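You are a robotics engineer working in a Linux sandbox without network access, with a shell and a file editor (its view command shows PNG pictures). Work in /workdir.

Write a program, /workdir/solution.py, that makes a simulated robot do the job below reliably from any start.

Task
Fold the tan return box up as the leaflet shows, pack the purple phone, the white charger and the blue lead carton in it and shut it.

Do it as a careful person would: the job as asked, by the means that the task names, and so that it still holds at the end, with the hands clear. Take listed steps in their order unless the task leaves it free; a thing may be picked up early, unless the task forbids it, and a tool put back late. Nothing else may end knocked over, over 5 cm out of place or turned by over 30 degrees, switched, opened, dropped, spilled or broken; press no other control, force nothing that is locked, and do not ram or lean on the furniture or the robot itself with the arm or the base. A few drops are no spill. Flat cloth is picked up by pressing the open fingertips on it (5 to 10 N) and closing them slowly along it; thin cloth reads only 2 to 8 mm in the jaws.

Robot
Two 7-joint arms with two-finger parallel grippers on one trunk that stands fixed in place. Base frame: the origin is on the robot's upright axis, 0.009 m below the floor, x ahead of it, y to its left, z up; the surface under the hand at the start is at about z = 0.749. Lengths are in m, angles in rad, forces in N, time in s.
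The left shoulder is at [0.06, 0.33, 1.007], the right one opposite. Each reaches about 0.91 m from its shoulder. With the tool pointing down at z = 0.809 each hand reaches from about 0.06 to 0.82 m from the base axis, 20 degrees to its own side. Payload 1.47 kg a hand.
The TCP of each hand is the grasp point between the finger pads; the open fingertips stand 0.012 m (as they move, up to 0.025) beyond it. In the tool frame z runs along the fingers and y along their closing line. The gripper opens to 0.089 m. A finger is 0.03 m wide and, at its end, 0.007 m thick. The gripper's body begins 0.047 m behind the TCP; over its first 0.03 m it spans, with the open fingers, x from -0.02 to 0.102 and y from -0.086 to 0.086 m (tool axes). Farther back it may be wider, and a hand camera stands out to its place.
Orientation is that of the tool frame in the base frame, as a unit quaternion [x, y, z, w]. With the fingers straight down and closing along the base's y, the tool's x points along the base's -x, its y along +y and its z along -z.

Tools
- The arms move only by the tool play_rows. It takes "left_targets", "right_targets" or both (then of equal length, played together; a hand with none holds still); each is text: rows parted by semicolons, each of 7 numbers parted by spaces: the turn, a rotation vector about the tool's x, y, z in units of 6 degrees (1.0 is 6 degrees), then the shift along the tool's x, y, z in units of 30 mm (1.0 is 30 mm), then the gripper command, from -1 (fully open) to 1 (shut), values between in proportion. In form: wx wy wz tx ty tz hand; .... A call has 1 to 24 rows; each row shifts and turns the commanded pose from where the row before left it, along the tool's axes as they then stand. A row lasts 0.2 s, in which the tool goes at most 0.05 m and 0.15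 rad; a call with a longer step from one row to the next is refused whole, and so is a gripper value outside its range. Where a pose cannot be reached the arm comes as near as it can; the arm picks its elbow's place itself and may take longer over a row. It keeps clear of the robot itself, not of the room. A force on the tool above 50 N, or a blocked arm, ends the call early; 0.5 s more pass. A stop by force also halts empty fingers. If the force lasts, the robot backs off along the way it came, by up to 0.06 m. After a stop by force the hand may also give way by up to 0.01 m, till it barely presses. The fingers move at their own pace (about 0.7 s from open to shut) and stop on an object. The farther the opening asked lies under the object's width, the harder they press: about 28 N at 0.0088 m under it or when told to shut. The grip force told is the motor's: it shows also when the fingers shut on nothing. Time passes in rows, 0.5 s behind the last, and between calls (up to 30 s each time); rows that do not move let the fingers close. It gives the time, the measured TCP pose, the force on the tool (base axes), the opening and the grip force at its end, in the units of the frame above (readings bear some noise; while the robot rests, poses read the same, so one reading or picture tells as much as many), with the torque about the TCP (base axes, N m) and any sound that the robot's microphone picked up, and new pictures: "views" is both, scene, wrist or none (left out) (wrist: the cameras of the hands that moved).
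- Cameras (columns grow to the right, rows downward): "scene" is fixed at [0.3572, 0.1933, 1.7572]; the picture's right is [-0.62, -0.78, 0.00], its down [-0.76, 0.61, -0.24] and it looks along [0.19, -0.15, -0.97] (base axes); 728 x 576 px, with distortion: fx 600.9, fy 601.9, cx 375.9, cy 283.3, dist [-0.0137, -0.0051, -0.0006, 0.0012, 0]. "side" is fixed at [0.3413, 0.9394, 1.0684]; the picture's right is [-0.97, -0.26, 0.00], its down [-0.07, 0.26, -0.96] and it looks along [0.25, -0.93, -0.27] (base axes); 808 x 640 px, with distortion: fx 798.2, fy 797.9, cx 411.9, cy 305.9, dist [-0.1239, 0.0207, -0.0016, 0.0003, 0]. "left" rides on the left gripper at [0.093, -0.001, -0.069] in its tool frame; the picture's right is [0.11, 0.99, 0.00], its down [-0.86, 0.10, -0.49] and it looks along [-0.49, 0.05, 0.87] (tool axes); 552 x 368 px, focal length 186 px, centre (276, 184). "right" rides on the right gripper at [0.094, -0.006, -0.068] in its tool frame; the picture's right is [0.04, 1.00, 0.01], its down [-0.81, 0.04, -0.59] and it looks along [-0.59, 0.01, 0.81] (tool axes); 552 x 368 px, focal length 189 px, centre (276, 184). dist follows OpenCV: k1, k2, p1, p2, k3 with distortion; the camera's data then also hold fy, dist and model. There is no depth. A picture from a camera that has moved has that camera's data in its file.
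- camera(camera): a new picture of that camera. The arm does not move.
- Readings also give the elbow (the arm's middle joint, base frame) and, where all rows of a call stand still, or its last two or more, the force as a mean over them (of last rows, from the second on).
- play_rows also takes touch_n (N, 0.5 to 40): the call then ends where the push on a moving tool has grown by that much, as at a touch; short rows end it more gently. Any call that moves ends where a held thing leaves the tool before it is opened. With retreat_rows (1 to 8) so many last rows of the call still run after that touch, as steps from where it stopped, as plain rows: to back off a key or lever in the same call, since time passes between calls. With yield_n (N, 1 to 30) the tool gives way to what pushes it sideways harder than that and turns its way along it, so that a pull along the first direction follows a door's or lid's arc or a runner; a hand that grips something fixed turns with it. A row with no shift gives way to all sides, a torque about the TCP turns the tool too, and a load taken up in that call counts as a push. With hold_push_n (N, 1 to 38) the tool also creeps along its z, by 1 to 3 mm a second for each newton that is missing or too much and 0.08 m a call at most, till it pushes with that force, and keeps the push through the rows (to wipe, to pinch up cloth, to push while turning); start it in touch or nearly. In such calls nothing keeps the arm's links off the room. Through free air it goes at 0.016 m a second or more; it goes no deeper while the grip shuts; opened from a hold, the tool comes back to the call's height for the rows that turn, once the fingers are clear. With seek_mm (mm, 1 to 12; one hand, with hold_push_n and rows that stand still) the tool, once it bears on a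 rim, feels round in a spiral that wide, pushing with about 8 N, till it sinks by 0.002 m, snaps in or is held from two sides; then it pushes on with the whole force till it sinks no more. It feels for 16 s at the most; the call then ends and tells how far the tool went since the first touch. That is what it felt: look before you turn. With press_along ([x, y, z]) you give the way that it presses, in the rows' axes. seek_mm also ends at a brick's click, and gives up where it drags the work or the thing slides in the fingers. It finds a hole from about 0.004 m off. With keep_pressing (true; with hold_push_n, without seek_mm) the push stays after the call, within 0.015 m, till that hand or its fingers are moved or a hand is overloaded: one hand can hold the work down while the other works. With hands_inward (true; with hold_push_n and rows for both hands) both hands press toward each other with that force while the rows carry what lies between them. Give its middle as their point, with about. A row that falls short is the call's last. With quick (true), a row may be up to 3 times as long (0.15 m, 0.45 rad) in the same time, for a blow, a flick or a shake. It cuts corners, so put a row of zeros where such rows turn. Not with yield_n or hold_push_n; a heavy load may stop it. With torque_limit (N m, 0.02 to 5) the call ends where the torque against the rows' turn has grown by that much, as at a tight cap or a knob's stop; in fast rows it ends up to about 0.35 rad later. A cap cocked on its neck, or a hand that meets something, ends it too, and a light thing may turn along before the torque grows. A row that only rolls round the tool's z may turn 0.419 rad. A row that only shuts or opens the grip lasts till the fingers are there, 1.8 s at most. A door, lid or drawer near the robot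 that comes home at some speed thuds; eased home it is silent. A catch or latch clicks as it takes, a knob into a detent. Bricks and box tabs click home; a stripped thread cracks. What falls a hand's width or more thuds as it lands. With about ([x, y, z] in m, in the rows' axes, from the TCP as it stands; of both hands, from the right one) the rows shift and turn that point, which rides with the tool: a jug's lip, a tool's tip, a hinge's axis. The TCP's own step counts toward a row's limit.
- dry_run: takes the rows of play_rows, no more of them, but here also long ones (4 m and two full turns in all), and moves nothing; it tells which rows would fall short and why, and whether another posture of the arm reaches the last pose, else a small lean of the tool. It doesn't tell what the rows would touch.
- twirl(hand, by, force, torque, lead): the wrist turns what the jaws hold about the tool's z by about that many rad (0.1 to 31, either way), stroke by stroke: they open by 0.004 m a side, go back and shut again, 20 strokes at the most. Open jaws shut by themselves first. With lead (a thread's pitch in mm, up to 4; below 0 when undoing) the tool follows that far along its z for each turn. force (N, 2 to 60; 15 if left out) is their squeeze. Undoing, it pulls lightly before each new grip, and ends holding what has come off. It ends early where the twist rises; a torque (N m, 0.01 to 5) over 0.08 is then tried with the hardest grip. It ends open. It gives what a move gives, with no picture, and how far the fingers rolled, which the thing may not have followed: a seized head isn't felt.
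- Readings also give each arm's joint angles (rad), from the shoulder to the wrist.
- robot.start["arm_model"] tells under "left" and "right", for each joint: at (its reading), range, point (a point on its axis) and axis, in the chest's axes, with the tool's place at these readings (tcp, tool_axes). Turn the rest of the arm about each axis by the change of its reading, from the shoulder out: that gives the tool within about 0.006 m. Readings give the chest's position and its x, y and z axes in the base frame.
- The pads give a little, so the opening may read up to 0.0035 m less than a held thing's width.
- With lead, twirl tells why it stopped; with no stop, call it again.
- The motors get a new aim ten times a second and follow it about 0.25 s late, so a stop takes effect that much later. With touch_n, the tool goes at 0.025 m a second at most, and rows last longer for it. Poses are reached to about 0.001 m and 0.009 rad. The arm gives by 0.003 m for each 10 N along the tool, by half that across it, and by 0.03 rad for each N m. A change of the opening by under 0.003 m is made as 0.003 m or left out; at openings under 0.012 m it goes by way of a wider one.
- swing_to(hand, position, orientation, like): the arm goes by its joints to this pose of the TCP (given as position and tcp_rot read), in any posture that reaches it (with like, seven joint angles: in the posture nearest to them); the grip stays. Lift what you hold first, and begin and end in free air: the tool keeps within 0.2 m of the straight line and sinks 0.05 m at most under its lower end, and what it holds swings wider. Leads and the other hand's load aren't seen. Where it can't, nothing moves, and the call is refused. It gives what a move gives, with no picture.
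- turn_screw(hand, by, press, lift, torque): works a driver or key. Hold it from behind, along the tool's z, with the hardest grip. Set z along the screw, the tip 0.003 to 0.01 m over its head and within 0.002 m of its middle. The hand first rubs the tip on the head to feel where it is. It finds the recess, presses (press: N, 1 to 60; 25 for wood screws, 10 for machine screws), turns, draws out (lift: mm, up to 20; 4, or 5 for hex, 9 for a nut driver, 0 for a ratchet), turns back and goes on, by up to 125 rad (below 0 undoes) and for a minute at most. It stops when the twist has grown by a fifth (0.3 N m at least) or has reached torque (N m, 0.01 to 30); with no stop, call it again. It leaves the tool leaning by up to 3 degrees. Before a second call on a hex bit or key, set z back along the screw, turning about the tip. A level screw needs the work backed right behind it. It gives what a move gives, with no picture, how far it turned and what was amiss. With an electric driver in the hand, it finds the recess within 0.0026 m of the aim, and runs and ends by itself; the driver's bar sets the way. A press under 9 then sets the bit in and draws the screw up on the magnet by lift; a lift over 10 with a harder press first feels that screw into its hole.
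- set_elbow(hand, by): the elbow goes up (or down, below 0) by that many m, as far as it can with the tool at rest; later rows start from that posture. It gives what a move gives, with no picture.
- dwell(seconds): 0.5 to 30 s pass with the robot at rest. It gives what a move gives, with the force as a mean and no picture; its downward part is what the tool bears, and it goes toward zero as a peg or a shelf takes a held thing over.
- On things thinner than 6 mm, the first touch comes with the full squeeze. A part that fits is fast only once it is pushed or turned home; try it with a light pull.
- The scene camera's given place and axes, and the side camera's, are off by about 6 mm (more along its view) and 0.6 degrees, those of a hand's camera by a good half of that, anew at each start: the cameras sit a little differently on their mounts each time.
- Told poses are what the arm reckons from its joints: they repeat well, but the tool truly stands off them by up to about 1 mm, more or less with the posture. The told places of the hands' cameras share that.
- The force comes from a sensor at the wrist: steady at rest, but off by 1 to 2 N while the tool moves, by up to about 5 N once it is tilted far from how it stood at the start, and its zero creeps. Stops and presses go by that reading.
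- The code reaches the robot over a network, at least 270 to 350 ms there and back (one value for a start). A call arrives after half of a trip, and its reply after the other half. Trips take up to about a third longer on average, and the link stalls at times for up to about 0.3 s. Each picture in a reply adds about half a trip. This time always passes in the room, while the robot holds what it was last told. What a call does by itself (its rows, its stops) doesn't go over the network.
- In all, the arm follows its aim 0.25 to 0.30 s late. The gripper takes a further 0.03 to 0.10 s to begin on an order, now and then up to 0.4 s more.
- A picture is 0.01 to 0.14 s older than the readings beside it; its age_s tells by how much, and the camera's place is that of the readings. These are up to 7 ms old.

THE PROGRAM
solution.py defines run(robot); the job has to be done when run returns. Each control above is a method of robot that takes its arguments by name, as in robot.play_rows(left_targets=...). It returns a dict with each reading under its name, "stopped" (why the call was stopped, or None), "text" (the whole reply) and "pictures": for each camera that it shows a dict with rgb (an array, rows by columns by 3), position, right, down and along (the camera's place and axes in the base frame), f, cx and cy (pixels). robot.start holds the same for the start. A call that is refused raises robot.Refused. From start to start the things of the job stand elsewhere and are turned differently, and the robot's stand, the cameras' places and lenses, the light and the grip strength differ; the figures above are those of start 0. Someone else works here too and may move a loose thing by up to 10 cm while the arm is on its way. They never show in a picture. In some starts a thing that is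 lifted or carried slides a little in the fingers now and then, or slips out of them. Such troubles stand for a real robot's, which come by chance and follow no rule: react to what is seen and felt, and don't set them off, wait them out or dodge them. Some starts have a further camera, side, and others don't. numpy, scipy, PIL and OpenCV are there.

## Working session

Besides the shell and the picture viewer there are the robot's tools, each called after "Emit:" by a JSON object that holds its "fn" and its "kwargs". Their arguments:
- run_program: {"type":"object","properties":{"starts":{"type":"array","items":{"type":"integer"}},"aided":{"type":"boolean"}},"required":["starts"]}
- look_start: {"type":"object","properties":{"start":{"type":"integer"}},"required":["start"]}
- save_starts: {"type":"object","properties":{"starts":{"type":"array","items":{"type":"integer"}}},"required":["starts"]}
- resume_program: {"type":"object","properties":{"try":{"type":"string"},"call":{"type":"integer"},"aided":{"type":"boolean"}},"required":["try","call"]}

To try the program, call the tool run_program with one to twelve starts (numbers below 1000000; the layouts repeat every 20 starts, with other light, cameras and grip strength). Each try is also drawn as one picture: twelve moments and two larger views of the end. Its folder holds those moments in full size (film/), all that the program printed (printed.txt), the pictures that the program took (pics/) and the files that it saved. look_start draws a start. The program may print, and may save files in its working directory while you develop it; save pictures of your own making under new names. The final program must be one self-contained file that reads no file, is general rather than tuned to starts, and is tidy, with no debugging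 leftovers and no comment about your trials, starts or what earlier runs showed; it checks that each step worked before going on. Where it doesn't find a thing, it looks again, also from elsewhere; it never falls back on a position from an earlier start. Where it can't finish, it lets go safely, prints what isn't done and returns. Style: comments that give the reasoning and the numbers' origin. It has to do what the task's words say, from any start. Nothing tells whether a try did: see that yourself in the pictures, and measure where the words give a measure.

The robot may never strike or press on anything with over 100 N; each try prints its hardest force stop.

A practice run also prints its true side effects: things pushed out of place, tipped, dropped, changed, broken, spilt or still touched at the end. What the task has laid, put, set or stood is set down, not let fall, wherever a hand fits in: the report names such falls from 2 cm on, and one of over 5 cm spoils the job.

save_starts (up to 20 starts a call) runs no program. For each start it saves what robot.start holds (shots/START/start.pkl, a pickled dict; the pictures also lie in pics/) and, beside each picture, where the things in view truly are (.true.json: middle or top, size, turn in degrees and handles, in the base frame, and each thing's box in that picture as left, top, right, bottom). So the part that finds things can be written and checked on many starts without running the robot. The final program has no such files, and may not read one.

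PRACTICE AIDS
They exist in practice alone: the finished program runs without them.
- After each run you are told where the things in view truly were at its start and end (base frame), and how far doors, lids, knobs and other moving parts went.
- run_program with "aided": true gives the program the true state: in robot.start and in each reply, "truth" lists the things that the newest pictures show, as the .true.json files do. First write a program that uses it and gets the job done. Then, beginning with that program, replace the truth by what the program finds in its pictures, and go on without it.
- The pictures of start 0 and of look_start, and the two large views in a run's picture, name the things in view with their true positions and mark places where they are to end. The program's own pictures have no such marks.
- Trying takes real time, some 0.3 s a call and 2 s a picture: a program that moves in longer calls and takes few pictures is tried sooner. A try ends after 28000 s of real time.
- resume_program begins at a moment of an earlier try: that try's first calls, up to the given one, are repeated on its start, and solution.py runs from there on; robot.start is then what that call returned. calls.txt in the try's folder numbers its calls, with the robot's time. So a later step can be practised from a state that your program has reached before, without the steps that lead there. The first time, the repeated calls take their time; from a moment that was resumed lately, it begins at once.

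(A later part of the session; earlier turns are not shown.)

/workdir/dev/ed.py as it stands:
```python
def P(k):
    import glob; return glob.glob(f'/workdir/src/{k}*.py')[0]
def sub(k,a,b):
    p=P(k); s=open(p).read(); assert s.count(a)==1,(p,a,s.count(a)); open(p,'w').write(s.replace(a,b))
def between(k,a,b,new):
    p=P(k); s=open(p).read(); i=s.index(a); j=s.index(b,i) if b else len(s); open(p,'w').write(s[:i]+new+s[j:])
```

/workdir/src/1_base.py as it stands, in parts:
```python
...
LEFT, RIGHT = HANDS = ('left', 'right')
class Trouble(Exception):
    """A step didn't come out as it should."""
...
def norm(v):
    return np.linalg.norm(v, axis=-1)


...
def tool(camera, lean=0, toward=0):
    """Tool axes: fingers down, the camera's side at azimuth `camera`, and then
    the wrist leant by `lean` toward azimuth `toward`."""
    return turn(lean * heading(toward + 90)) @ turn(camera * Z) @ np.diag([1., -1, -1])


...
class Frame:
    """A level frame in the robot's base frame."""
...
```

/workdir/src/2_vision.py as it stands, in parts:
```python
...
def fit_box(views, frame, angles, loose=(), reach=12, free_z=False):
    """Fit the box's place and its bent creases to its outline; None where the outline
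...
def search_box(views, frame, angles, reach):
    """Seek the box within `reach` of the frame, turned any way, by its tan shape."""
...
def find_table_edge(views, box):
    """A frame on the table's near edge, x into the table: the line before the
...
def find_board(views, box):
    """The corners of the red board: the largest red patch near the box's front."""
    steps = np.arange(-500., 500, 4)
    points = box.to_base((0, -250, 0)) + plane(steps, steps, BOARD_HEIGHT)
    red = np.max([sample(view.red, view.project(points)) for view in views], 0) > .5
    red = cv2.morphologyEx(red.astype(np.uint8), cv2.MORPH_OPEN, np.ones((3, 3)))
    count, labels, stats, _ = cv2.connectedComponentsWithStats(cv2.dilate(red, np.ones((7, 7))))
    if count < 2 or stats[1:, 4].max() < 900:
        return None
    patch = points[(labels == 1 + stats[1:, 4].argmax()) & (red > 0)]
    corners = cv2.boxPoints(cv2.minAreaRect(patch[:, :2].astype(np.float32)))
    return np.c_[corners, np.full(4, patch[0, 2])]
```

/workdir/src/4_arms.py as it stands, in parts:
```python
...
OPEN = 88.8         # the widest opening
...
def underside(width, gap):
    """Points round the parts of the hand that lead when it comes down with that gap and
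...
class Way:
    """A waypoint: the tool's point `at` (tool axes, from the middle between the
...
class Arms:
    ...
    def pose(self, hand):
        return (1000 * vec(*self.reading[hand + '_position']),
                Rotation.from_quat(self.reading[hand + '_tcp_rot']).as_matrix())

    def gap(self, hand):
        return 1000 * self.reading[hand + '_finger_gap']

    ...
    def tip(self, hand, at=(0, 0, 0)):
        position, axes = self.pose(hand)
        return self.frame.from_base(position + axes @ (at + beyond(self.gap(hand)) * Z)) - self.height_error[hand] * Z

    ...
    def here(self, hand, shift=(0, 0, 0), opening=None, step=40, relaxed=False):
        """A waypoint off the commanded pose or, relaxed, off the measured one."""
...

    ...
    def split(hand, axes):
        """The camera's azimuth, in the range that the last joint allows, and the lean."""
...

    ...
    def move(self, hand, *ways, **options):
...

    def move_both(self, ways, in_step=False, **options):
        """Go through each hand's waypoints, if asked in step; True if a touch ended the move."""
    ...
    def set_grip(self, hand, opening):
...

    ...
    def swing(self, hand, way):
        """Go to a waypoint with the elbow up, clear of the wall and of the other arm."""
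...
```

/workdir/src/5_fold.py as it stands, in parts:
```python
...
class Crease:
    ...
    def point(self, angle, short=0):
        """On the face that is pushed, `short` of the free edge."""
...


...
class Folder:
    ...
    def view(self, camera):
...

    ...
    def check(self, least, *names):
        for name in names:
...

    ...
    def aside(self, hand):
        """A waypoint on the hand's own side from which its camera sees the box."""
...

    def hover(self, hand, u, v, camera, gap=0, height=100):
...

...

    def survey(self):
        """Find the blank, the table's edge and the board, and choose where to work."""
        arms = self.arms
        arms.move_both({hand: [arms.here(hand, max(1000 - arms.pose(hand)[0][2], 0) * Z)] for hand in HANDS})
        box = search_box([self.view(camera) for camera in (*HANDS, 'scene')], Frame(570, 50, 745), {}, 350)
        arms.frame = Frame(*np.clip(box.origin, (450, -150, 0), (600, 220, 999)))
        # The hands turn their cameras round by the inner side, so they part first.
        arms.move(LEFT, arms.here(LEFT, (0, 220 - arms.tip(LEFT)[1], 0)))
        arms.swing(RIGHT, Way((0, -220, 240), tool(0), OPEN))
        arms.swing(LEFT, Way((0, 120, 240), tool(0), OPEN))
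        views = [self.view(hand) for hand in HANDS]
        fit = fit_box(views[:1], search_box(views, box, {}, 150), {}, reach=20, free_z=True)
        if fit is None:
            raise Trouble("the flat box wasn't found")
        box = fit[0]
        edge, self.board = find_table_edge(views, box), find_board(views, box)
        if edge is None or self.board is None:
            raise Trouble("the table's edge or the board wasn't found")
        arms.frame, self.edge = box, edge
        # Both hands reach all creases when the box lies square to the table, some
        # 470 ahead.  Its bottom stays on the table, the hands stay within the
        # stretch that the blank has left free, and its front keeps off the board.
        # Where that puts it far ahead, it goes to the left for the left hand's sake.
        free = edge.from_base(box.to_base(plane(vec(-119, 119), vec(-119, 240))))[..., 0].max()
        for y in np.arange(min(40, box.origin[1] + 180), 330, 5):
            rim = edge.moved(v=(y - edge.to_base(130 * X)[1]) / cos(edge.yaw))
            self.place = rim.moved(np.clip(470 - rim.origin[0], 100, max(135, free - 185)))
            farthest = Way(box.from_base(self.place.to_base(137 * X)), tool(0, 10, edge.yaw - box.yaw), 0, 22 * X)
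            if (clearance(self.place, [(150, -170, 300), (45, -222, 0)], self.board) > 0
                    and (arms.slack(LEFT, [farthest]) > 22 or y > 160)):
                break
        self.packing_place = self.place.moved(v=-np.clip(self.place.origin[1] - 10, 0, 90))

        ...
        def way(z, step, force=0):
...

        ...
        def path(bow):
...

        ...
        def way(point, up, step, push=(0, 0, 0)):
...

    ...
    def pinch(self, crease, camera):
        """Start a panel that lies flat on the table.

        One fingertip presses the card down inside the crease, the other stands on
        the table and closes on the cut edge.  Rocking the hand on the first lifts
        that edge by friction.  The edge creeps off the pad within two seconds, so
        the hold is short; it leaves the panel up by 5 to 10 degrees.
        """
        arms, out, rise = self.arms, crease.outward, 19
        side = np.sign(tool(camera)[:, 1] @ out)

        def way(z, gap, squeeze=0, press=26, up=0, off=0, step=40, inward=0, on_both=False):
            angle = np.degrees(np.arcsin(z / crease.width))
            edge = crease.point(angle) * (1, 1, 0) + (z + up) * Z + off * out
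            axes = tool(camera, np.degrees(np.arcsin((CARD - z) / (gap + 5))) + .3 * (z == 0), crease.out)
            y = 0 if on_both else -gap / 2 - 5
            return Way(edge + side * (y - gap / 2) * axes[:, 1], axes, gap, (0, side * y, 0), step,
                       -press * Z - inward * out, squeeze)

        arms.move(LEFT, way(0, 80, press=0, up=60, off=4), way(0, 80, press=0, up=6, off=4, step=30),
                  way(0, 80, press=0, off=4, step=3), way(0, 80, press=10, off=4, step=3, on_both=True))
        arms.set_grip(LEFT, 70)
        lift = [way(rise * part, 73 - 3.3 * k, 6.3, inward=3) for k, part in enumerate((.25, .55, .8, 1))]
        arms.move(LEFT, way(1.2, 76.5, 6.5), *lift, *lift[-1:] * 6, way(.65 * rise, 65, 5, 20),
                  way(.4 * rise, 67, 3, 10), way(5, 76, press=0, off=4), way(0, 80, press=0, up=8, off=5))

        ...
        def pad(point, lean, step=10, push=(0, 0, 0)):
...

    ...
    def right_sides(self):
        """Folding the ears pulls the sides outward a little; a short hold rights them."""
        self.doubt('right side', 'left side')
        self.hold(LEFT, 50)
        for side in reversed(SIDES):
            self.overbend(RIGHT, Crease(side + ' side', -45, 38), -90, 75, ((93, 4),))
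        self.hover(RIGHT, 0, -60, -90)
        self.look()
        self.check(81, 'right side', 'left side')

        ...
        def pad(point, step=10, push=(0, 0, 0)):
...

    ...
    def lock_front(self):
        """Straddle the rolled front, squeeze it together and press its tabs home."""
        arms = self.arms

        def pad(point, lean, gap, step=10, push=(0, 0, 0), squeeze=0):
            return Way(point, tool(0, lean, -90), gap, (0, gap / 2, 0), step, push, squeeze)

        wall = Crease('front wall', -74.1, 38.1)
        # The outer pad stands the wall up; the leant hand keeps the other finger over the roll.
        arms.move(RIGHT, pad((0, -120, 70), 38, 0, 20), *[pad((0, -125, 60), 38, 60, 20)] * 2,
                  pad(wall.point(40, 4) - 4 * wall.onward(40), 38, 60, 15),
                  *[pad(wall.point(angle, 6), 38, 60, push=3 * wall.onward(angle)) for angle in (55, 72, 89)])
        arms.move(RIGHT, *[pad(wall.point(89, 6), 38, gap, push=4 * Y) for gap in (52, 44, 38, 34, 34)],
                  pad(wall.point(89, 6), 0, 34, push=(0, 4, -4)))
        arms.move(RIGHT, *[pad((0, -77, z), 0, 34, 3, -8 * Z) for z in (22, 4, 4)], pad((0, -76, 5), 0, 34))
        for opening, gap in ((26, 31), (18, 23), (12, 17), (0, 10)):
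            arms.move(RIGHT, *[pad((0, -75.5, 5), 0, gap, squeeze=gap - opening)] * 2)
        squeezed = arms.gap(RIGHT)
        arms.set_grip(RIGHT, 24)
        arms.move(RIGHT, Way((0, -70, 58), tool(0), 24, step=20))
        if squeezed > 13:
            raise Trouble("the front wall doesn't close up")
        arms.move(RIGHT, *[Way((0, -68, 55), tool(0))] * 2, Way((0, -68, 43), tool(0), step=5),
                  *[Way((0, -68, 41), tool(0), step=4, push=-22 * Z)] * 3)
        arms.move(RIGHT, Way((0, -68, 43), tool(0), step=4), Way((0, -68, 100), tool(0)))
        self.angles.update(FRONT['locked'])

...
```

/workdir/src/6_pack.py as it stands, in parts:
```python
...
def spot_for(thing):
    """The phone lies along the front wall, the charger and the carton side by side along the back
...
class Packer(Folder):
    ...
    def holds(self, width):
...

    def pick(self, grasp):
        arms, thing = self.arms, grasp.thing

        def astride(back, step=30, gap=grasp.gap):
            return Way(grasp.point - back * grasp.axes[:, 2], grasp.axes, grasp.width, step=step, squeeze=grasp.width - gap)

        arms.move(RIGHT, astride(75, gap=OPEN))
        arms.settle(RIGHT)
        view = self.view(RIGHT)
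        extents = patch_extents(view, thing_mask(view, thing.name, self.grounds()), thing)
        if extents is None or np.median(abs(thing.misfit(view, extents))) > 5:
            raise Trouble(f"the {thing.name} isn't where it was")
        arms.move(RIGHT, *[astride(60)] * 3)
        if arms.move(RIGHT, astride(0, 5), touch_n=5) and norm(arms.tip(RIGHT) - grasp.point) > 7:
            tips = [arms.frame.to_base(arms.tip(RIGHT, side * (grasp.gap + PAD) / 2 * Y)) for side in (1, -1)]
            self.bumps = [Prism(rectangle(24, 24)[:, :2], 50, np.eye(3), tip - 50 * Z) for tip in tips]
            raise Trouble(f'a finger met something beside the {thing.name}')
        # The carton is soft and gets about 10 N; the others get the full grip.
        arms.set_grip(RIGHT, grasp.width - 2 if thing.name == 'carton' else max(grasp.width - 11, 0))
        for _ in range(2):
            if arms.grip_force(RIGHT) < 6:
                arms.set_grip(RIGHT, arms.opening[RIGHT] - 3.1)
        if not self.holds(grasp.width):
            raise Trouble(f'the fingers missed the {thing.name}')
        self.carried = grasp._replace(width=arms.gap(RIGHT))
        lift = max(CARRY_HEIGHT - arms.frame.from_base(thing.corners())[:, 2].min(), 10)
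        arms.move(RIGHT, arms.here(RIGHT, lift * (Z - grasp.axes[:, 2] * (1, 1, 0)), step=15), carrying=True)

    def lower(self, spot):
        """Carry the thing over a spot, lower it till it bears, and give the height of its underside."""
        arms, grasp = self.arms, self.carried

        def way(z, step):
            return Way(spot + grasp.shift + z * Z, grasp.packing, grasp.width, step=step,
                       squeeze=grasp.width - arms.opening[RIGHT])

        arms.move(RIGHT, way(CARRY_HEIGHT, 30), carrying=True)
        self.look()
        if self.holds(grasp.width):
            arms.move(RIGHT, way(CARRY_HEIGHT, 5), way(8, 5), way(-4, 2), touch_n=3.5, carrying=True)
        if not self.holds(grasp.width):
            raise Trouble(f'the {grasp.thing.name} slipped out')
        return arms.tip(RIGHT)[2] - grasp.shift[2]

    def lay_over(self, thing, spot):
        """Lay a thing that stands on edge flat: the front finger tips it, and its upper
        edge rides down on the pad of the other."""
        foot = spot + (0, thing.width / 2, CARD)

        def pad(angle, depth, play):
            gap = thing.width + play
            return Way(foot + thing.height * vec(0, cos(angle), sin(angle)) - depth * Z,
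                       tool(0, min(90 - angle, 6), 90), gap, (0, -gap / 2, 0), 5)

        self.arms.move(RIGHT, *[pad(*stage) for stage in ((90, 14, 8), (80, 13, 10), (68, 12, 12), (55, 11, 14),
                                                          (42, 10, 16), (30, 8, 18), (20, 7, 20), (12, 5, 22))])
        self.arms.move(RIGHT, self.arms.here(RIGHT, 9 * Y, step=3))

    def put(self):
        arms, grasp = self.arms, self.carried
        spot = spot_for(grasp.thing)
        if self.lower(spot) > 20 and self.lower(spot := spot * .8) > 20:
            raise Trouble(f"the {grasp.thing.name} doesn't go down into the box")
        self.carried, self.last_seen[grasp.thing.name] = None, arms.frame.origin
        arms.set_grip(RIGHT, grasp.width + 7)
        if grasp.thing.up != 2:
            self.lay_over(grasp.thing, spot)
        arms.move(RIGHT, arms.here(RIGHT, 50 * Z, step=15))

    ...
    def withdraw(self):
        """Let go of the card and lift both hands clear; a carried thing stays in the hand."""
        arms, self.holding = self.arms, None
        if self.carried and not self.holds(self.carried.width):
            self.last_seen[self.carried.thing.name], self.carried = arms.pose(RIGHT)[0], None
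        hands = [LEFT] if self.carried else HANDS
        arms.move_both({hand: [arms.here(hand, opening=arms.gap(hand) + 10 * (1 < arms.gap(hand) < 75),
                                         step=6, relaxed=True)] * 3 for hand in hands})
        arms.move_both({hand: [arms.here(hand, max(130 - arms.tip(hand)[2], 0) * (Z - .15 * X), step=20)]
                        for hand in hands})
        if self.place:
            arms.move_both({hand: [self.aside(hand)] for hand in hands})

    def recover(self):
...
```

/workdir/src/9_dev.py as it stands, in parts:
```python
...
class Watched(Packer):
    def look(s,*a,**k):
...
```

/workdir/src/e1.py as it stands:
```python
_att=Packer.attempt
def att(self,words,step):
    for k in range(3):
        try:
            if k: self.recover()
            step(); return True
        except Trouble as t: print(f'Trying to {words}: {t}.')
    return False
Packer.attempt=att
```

View /workdir/dev/a.png

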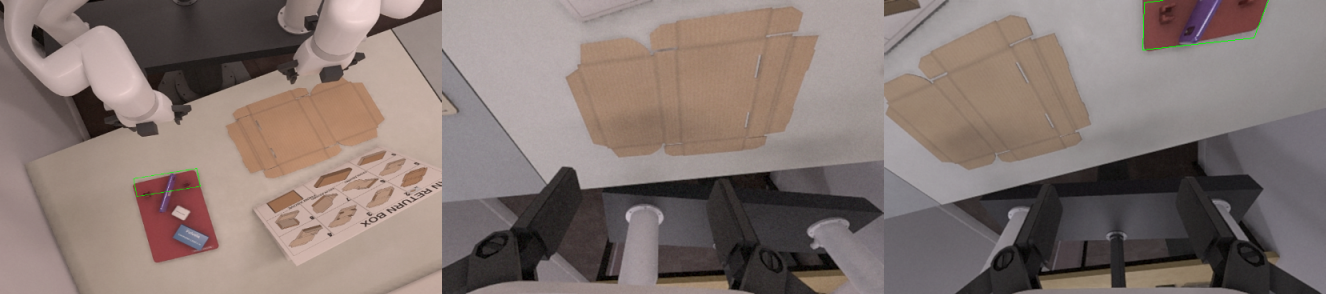

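```bash
cd /workdir && python3 - <<'E'
import glob,re
for d in sorted(glob.glob('runs/06[38]_*')+glob.glob('runs/07*')):
    o=[];cur=[]
    for l in open(d+'/trace.txt'):
        m=re.match(r'\[(\d+)\] \S+ (\w+)\S* L:(\S+) F(\S+) g(\S+)',l)
        if m and m[2]=='pinch': cur.append((m,l))
        elif cur:
            a,b=cur[0][0],cur[1][0]; ang=[x for _,l in cur for x in re.findall(r'\b[A-Z]+=-?\d+',l)]; row=re.search(r'row (\d+)',cur[2][1])
            o.append(f"{a[4].split(',')[2]}>{b[4].split(',')[2]} {b[5]} {'r'+row[1] if row else '--'} {ang[-1] if ang else '?'}"); cur=[]
    if o: print(d[5:],' | '.join(o))
E
./t 70.19 90 118 | grep -o '\b[RL]S=[0-9]*' | tr '\n' ' '; for s in 2 7 11 18; do ./t 70.$s 'lock' | grep lock_front | sed -n 7,9p | sed -E 's/.*lock_front//; s/\| box.*//' | tr '\n' ' '; echo; done
```

```text
063_start4 9.0>2.4 68.3/2 -- RW=9 | 7.7>14.0 72.4/12 -- LW=14 | 12.8>17.6 72.8/8 -- F=10
068_start11 8.5>13.2 72.4/7 r9 RS=7 | 10.9>19.7 73.9/14 -- LS=10
068_start15 9.3>13.4 72.8/7 -- RS=2 | 9.3>13.4 72.4/7 -- RS=8 | 6.2>12.6 74.4/13 -- LS=13 | 10.1>14.9 72.4/8 -- RW=12 | 6.3>12.9 74.0/14 -- LW=12 | 8.3>14.8 73.2/7 -- F=9
070_start11 9.7>14.6 72.8/7 -- RS=8 | 9.6>16.7 73.3/11 -- LS=10 | 9.8>14.8 72.8/7 -- RW=13 | 13.6>21.1 73.9/13 -- LW=11 | 11.5>18.4 73.7/9 -- F=11
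070_start18 8.7>14.1 73.3/7 -- RS=10 | 11.6>21.2 74.5/10 -- LS=9 | 9.3>14.3 73.3/8 -- RW=15 | 10.9>20.5 74.1/13 r6 LW=4 | 14.7>25.8 76.0/14 r6 ? | 15.7>33.0 75.6/22 -- LW=20 | 9.6>19.2 72.6/9 -- F=17
070_start19 10.3>15.5 72.4/8 -- RS=8 | 8.0>13.7 74.9/14 -- LS=13
070_start2 9.0>13.5 72.6/7 -- RS=7 | 10.6>15.7 73.3/9 -- LS=10 | 8.8>13.2 73.0/6 -- RW=13 | 11.1>16.1 73.3/8 -- LW=14 | 8.4>16.1 73.0/7 -- F=16
070_start7 8.3>12.0 72.0/6 -- RS=7 | 5.4>11.2 73.6/11 -- LS=11 | 8.4>13.6 72.4/7 -- RW=12 | 5.4>10.7 74.0/12 -- LW=18 | 10.2>17.0 73.2/8 -- F=10
RS=84 RS=82 LS=86 RS=89 RS=81 LS=82  R:-1.1,-70.2,4.2 F0.4,-0.0,2.6 g9.1/18 | FW=90 IW=108 WT=72   R:-1.2,-70.6,3.9 F0.2,0.4,0.4 g24.3/0 | IW=102 WT=77   R:-0.2,-69.7,56.4 F-0.1,-0.2,0.4 g24.3/0 |   
 R:-0.7,-70.5,5.1 F-2.1,1.0,-4.4 g9.2/14 | FW=90 IW=108 WT=72   R:-1.2,-70.6,3.0 F0.3,-0.4,0.4 g23.7/0 | IW=102 WT=77   R:-1.5,-70.5,59.2 F0.4,-0.5,-0.1 g23.7/0 |   
 R:-0.8,-71.4,3.1 F-3.2,-3.2,0.8 g9.2/14 | IW=109 WT=71   R:0.3,-70.5,4.5 F-0.1,-0.5,0.6 g23.5/0 | IW=102 WT=76   R:-0.3,-69.6,57.3 F-0.6,-0.6,0.5 g23.5/0 |   
 R:-1.0,-70.9,3.8 F-1.9,-1.2,0.7 g9.1/13 | IW=108 WT=72   R:-0.4,-70.4,5.2 F0.5,-0.4,0.4 g23.6/0 | IW=102 WT=77   R:-1.0,-69.9,58.1 F0.4,-0.0,0.4 g23.6/0 |   
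```

```bash
cd /workdir
ls runs | tail -3; git -C /workdir status 2>/dev/null | head -2; grep -n "CARRY_HEIGHT" src/6_pack.py | head
```

```text
070_start19
070_start2
070_start7
3:CARRY_HEIGHT = 48   # of a carried thing's underside: just over the 41 mm walls, so that a slip is a short fall
105:                if arms.slack(RIGHT, [way, Way(spot + shift + CARRY_HEIGHT * Z, packing, width)]) > 6:
139:        lift = max(CARRY_HEIGHT - arms.frame.from_base(thing.corners())[:, 2].min(), 10)
150:        arms.move(RIGHT, way(CARRY_HEIGHT, 30), carrying=True)
153:            arms.move(RIGHT, way(CARRY_HEIGHT, 5), way(8, 5), way(-4, 2), touch_n=3.5, carrying=True)
```

```bash
cd /workdir && python3 - <<'E'
import sys; sys.path.insert(0,'dev')
from ed import *
# survey
between(5,"    def survey(self):","        # Both hands reach all creases",'''    def survey(self):
        """Find the blank, the table's edge and the board, if need be from several places."""
        arms = self.arms
        arms.move_both({hand: [arms.here(hand, max(1000 - arms.pose(hand)[0][2], 0) * Z)] for hand in HANDS})
        rough = search_box([self.view(camera) for camera in (*HANDS, 'scene')], Frame(570, 50, 745), {}, 350)
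        arms.frame = Frame(*np.clip(rough.origin, (450, -150, 0), (600, 220, 999)))
        # The hands turn their cameras round by the inner side, so they part first.
        arms.move(LEFT, arms.here(LEFT, (0, 220 - arms.tip(LEFT)[1], 0)))
        arms.swing(RIGHT, Way((0, -220, 240), tool(0), OPEN))
        arms.swing(LEFT, Way((0, 120, 240), tool(0), OPEN))
        views = []
        for ahead, apart in ((0, 0), (70, 60), (-70, 120)):
            for hand, v, camera in ((LEFT, 120 + apart, 0), (RIGHT, -220 - apart, 0), (RIGHT, -220 - apart, 80)):
                self.hover(hand, ahead, v, camera, OPEN, 240)
                views.append(self.view(hand))
            fit = fit_box(views[-3:-2], search_box(views[-3:], rough, {}, 200), {}, reach=20, free_z=True)
            if fit:
                self.edge, self.board = find_table_edge(views, fit[0]), find_board(views, fit[0])
                if self.edge and self.board is not None:
                    arms.frame = fit[0]
                    return self.choose_place()
        raise Trouble("the flat box, the table's edge or the board wasn't found")

    def choose_place(self):
        arms, box, edge = self.arms, self.arms.frame, self.edge
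''')
sub(2,'''    corners = cv2.boxPoints(cv2.minAreaRect(patch[:, :2].astype(np.float32)))
    return np.c_[corners, np.full(4, patch[0, 2])]''','''    outline = cv2.minAreaRect(patch[:, :2].astype(np.float32))
    # The board measures about 170 by 240; much less is only a part of it.
    if min(outline[1]) < 130 or max(outline[1]) < 195:
        return None
    return np.c_[cv2.boxPoints(outline), np.full(4, patch[0, 2])]''')
sub(2,"if count < 2 or stats[1:, 4].max() < 900:","if count < 2:")
# lock
sub(5,'''        for opening, gap in ((26, 31), (18, 23), (12, 17), (0, 10)):
            arms.move(RIGHT, *[pad((0, -75.5, 5), 0, gap, squeeze=gap - opening)] * 2)
        squeezed = arms.gap(RIGHT)
''','''        for gap, z in ((31, 5), (23, 5), (17, 5), (17, 17)):
            arms.move(RIGHT, *[pad((0, -75.5, z), 0, gap, squeeze=5)] * 2)
        # The pads slide down as they shut, which draws the tabs into their slots.
        arms.move(RIGHT, *[pad((0, -75.5, 7), 0, 10, 5, -16 * Z, 10)] * 4)
        squeezed = arms.gap(RIGHT)
        arms.move(RIGHT, arms.here(RIGHT, relaxed=True, step=5))
''')
sub(5,"self.check(81, 'right side', 'left side')","self.check(79, 'right side', 'left side')")
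sub(5,"arms.set_grip(LEFT, 70)","arms.set_grip(LEFT, 66.7)")
sub(5,"way(1.2, 76.5, 6.5)","way(1.2, 75, 8.3)")
# carry
sub(6,"CARRY_HEIGHT = 48   # of a carried thing's underside: just over the 41 mm walls, so that a slip is a short fall",
"""# Heights of a carried thing's underside.  It goes low, so that a slip is a short fall,
# and higher only across the 41 mm walls, in case it has slid in the fingers.
CARRY_HEIGHT, CROSSING_HEIGHT = 46, 60""")
sub(6,"Way(spot + shift + CARRY_HEIGHT * Z, packing, width)","Way(spot + shift + CROSSING_HEIGHT * Z, packing, width)")
sub(6,'''        self.carried = grasp._replace(width=arms.gap(RIGHT))
''','''        short = (grasp.point - arms.tip(RIGHT)) @ grasp.axes[:, 2]
        self.carried = grasp._replace(width=arms.gap(RIGHT), shift=grasp.shift - short * grasp.packing[:, 2])
''')
between(6,"    def lower(self","    def lay_over",'''    def carrying(self, point, step):
        """The waypoint that has the middle of the carried thing's underside at a point."""
        grasp = self.carried
        return Way(point + grasp.shift, grasp.packing, grasp.width, step=step,
                   squeeze=grasp.width - self.arms.opening[RIGHT])

    def check_hold(self):
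        if not self.holds(self.carried.width):
            raise Trouble(f'the {self.carried.thing.name} slipped out')

    def lower(self, spot):
        """Carry the thing over a spot, lower it till it bears, and give the height of its underside."""
        arms = self.arms
        arms.move(RIGHT, self.carrying(spot + CROSSING_HEIGHT * Z, 30), self.carrying(spot + CARRY_HEIGHT * Z, 15),
                  carrying=True)
        self.look()
        self.check_hold()
        arms.move(RIGHT, *[self.carrying(spot + z * Z, step) for z, step in ((CARRY_HEIGHT, 5), (8, 5), (-4, 2))],
                  touch_n=3.5, carrying=True)
        self.check_hold()
        return arms.tip(RIGHT)[2] - self.carried.shift[2]

''')
sub(6,'''        spot = spot_for(grasp.thing)
        if self.lower''','''        spot = spot_for(grasp.thing)
        start = (arms.tip(RIGHT) - grasp.shift) * (1, 1, 0)
        if norm(start) > 200:
            arms.move(RIGHT, self.carrying(start * 190 / norm(start) + CARRY_HEIGHT * Z, 30), carrying=True)
        arms.move(RIGHT, arms.here(RIGHT, (CROSSING_HEIGHT + grasp.shift[2] - arms.tip(RIGHT)[2]) * Z), carrying=True)
        self.check_hold()
        if self.lower''')
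sub(6,'''        if self.place:
            arms.move_both({hand: [self.aside(hand)] for hand in hands})
''','''        if self.carried:
            above = (arms.tip(RIGHT) - self.carried.shift) * (1, 1, 0)
            arms.move(RIGHT, *[self.carrying(point + CROSSING_HEIGHT * Z, 20) for point in (above, -130 * Y)],
                      carrying=True)
        if self.place:
            arms.move_both({hand: [self.aside(hand)] for hand in hands})
''')
E
cp src/e1.py src/e5.py; echo "UPTO='bring the box'" >> src/e5.py; ./mk e5 70.19 'lock the front'
```

```text
resume 070_start19 call 129
```

Emit:
{"fn": "resume_program", "kwargs": {"try": "070_start19", "call": 129, "aided": true}}

```text
start 19: the program ran to its end; ended at 366 s after 33 calls; force stops 0; side effects: return box is still touched; picture: runs/071_start19/film.png
truly, at the start (base frame, m): tan return box middle [0.678, 0.039, 0.746], turned 40.0 degrees; purple phone middle [0.598, -0.26, 0.779], turned -166.0 degrees; tan return box inside top [0.677, 0.04, 0.748], turned 40.0 degrees; white charger middle [0.659, -0.258, 0.762], turned 0.0 degrees; blue lead carton middle [0.737, -0.24, 0.76], turned -175.0 degrees; red job board middle [0.68, -0.244, 0.757], turned 107.0 degrees; tan return box left lid wing middle [0.48, 0.112, 0.746], turned to 0.0 degrees (shut 90.0, open 0.0); tan return box lid flap middle [0.507, 0.241, 0.746], turned to 0.0 degrees (shut 90.0, open 0.0); tan return box left back ear middle [0.532, 0.036, 0.746], turned to 0.0 degrees (shut 90.0, open 0.0); tan return box lid middle [0.561, 0.177, 0.746], turned to -0.0 degrees (shut 90.0, open 0.0); tan return box left front ear middle [0.653, -0.106, 0.746], turned to 0.0 degrees (shut 90.0, open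 0.0); tan return box left side middle [0.592, -0.034, 0.746], turned to 0.0 degrees (shut 90.0, open 0.0); tan return box back wall middle [0.618, 0.11, 0.746], turned to -0.0 degrees (shut 90.0, open 0.0); tan return box right lid wing middle [0.639, 0.246, 0.746], turned to 0.0 degrees (shut 90.0, open 0.0)
truly, at the end (base frame, m): tan return box middle [0.611, 0.159, 0.746], turned 1.0 degrees; purple phone middle [0.598, -0.26, 0.779], turned -166.0 degrees; tan return box inside top [0.611, 0.16, 0.748], turned 1.0 degrees; white charger middle [0.659, -0.258, 0.762], turned 0.0 degrees; blue lead carton middle [0.737, -0.24, 0.76], turned -175.0 degrees; tan return box back wall middle [0.61, 0.252, 0.746], turned to 0.8 degrees (shut 90.0, open 0.0); tan return box right back ear middle [0.683, 0.232, 0.765], turned to 85.6 degrees (shut 90.0, open 0.0); tan return box left back ear middle [0.538, 0.23, 0.765], turned to 84.8 degrees (shut 90.0, open 0.0); tan return box wall top middle [0.612, 0.088, 0.784], turned to 87.9 degrees (shut 90.0, open 0.0); tan return box inner wall middle [0.612, 0.091, 0.766], turned to 91.0 degrees (shut 90.0, open 0.0); tan return box front wall middle [0.613, 0.084, 0.765], turned to 89.2 degrees (shut 90.0, open 0.0); tan return box right side middle [0.706, 0.16, 0.765], turned to 88.7 degrees (shut 90.0, open 0.0); tan return box left side middle [0.517, 0.157, 0.765], turned to 88.7 degrees (shut 90.0, open 0.0); tan return box left front ear middle [0.542, 0.087, 0.766], turned to 89.4 degrees (shut 90.0, open 0.0); tan return box lid middle [0.609, 0.34, 0.747], turned to -0.1 degrees (shut 90.0, open 0.0); tan return box right front ear middle [0.683, 0.089, 0.766], turned to 89.4 degrees (shut 90.0, open 0.0)
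truly, parts that move: tan return box left lid wing turns from 90 (shut) to 0 (open) degrees: 0 at the start, 0 to 0 on the way, 0 at the end; tan return box lid flap turns from 90 (shut) to 0 (open) degrees: 0 at the start, 0 to 0 on the way, -0 at the end; tan return box left back ear turns from 90 (shut) to 0 (open) degrees: 0 at the start, -73.9 to 149.5 on the way, 84.8 at the end; tan return box lid turns from 90 (shut) to 0 (open) degrees: -0 at the start, -0.2 to -0 on the way, -0.1 at the end; tan return box left front ear turns from 90 (shut) to 0 (open) degrees: 0 at the start, -74 to 152.2 on the way, 89.4 at the end; tan return box left side turns from 90 (shut) to 0 (open) degrees: 0 at the start, 0 to 159.2 on the way, 88.7 at the end; tan return box back wall turns from 90 (shut) to 0 (open) degrees: -0 at the start, -0 to 3.8 on the way, 0.8 at the end; tan return box right lid wing turns from 90 (shut) to 0 (open) degrees: 0 at the start, 0 to 0 on the way, 0 at the end
time 365.2 calls 162
```

```bash
cd /workdir && ./t 71 147 162 | cut -c1-170; sed -i 's/range(3)/range(4)/' src/e1.py; ./mk e1
```

```text
[148] lock_front R:-0.7,-51.7,51.1 F-0.4,-3.2,-0.1 g60.8/2 | FW=89 LFE=89 RFE=89 | box 0.9,0.1 0
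[149] lock_front R:-2.3,-58.2,31.6 F-0.4,-4.6,2.8 g34.6/3 | FW=91 IW=41 WT=70 | box 0.9,0.1 0
[150] lock_front R:-2.6,-59.5,2.6 F-3.4,-3.2,1.4 g34.9/2 | FW=88 IW=51 WT=85 | box 0.9,0.1 0
[151] lock_front R:-2.9,-60.7,2.7 F-3.6,-3.5,0.5 g32.0/17 | IW=73 WT=67 | box 0.9,0.1 0
[152] lock_front R:-2.4,-65.2,2.7 F-3.5,-4.4,1.4 g22.0/10 | IW=86 WT=74 | box 0.9,0.1 0
[153] lock_front R:-2.5,-67.5,2.8 F-3.6,-3.6,0.9 g17.6/16 | IW=89 WT=78 | box 0.9,0.1 0
[154] lock_front R:-2.5,-67.8,12.5 F-1.9,-3.1,-7.4 g15.5/10 | BW=4 IW=97 WT=74 | box 0.9,0.1 0
[155] lock_front R:-2.1,-71.3,3.3 F-2.5,-4.2,11.5 g9.4/26 | BW=1 FW=90 IW=107 | box 0.9,0.1 0
[156] lock_front R:-2.0,-71.3,3.3 F-0.9,-2.7,-1.5 g9.4/26 |  | box 0.9,0.1 0
[157] lock_front R:-3.0,-70.5,2.9 F-0.8,-0.4,0.7 g24.5/0 | IW=104 | box 0.9,0.1 0
[158] lock_front R:-1.6,-70.1,56.8 F-1.1,-0.4,0.5 g24.5/0 |  | box 0.9,0.1 0
[159] lock_front R:-1.3,-67.3,40.7 F-2.3,-0.7,23.0 g0.0/20 | IW=92 WT=87 | box 0.9,0.1 0 heard: click, click
[160] lock_front R:-0.9,-68.2,99.0 F-0.8,-0.7,-0.3 g0.0/21 |  | box 0.9,0.1 0
   look err [ 0.7 -3. ] -0.28 FW=95(89.2) WT=86(87.9) IW=94(91.0)
===== bring the box nearer
```

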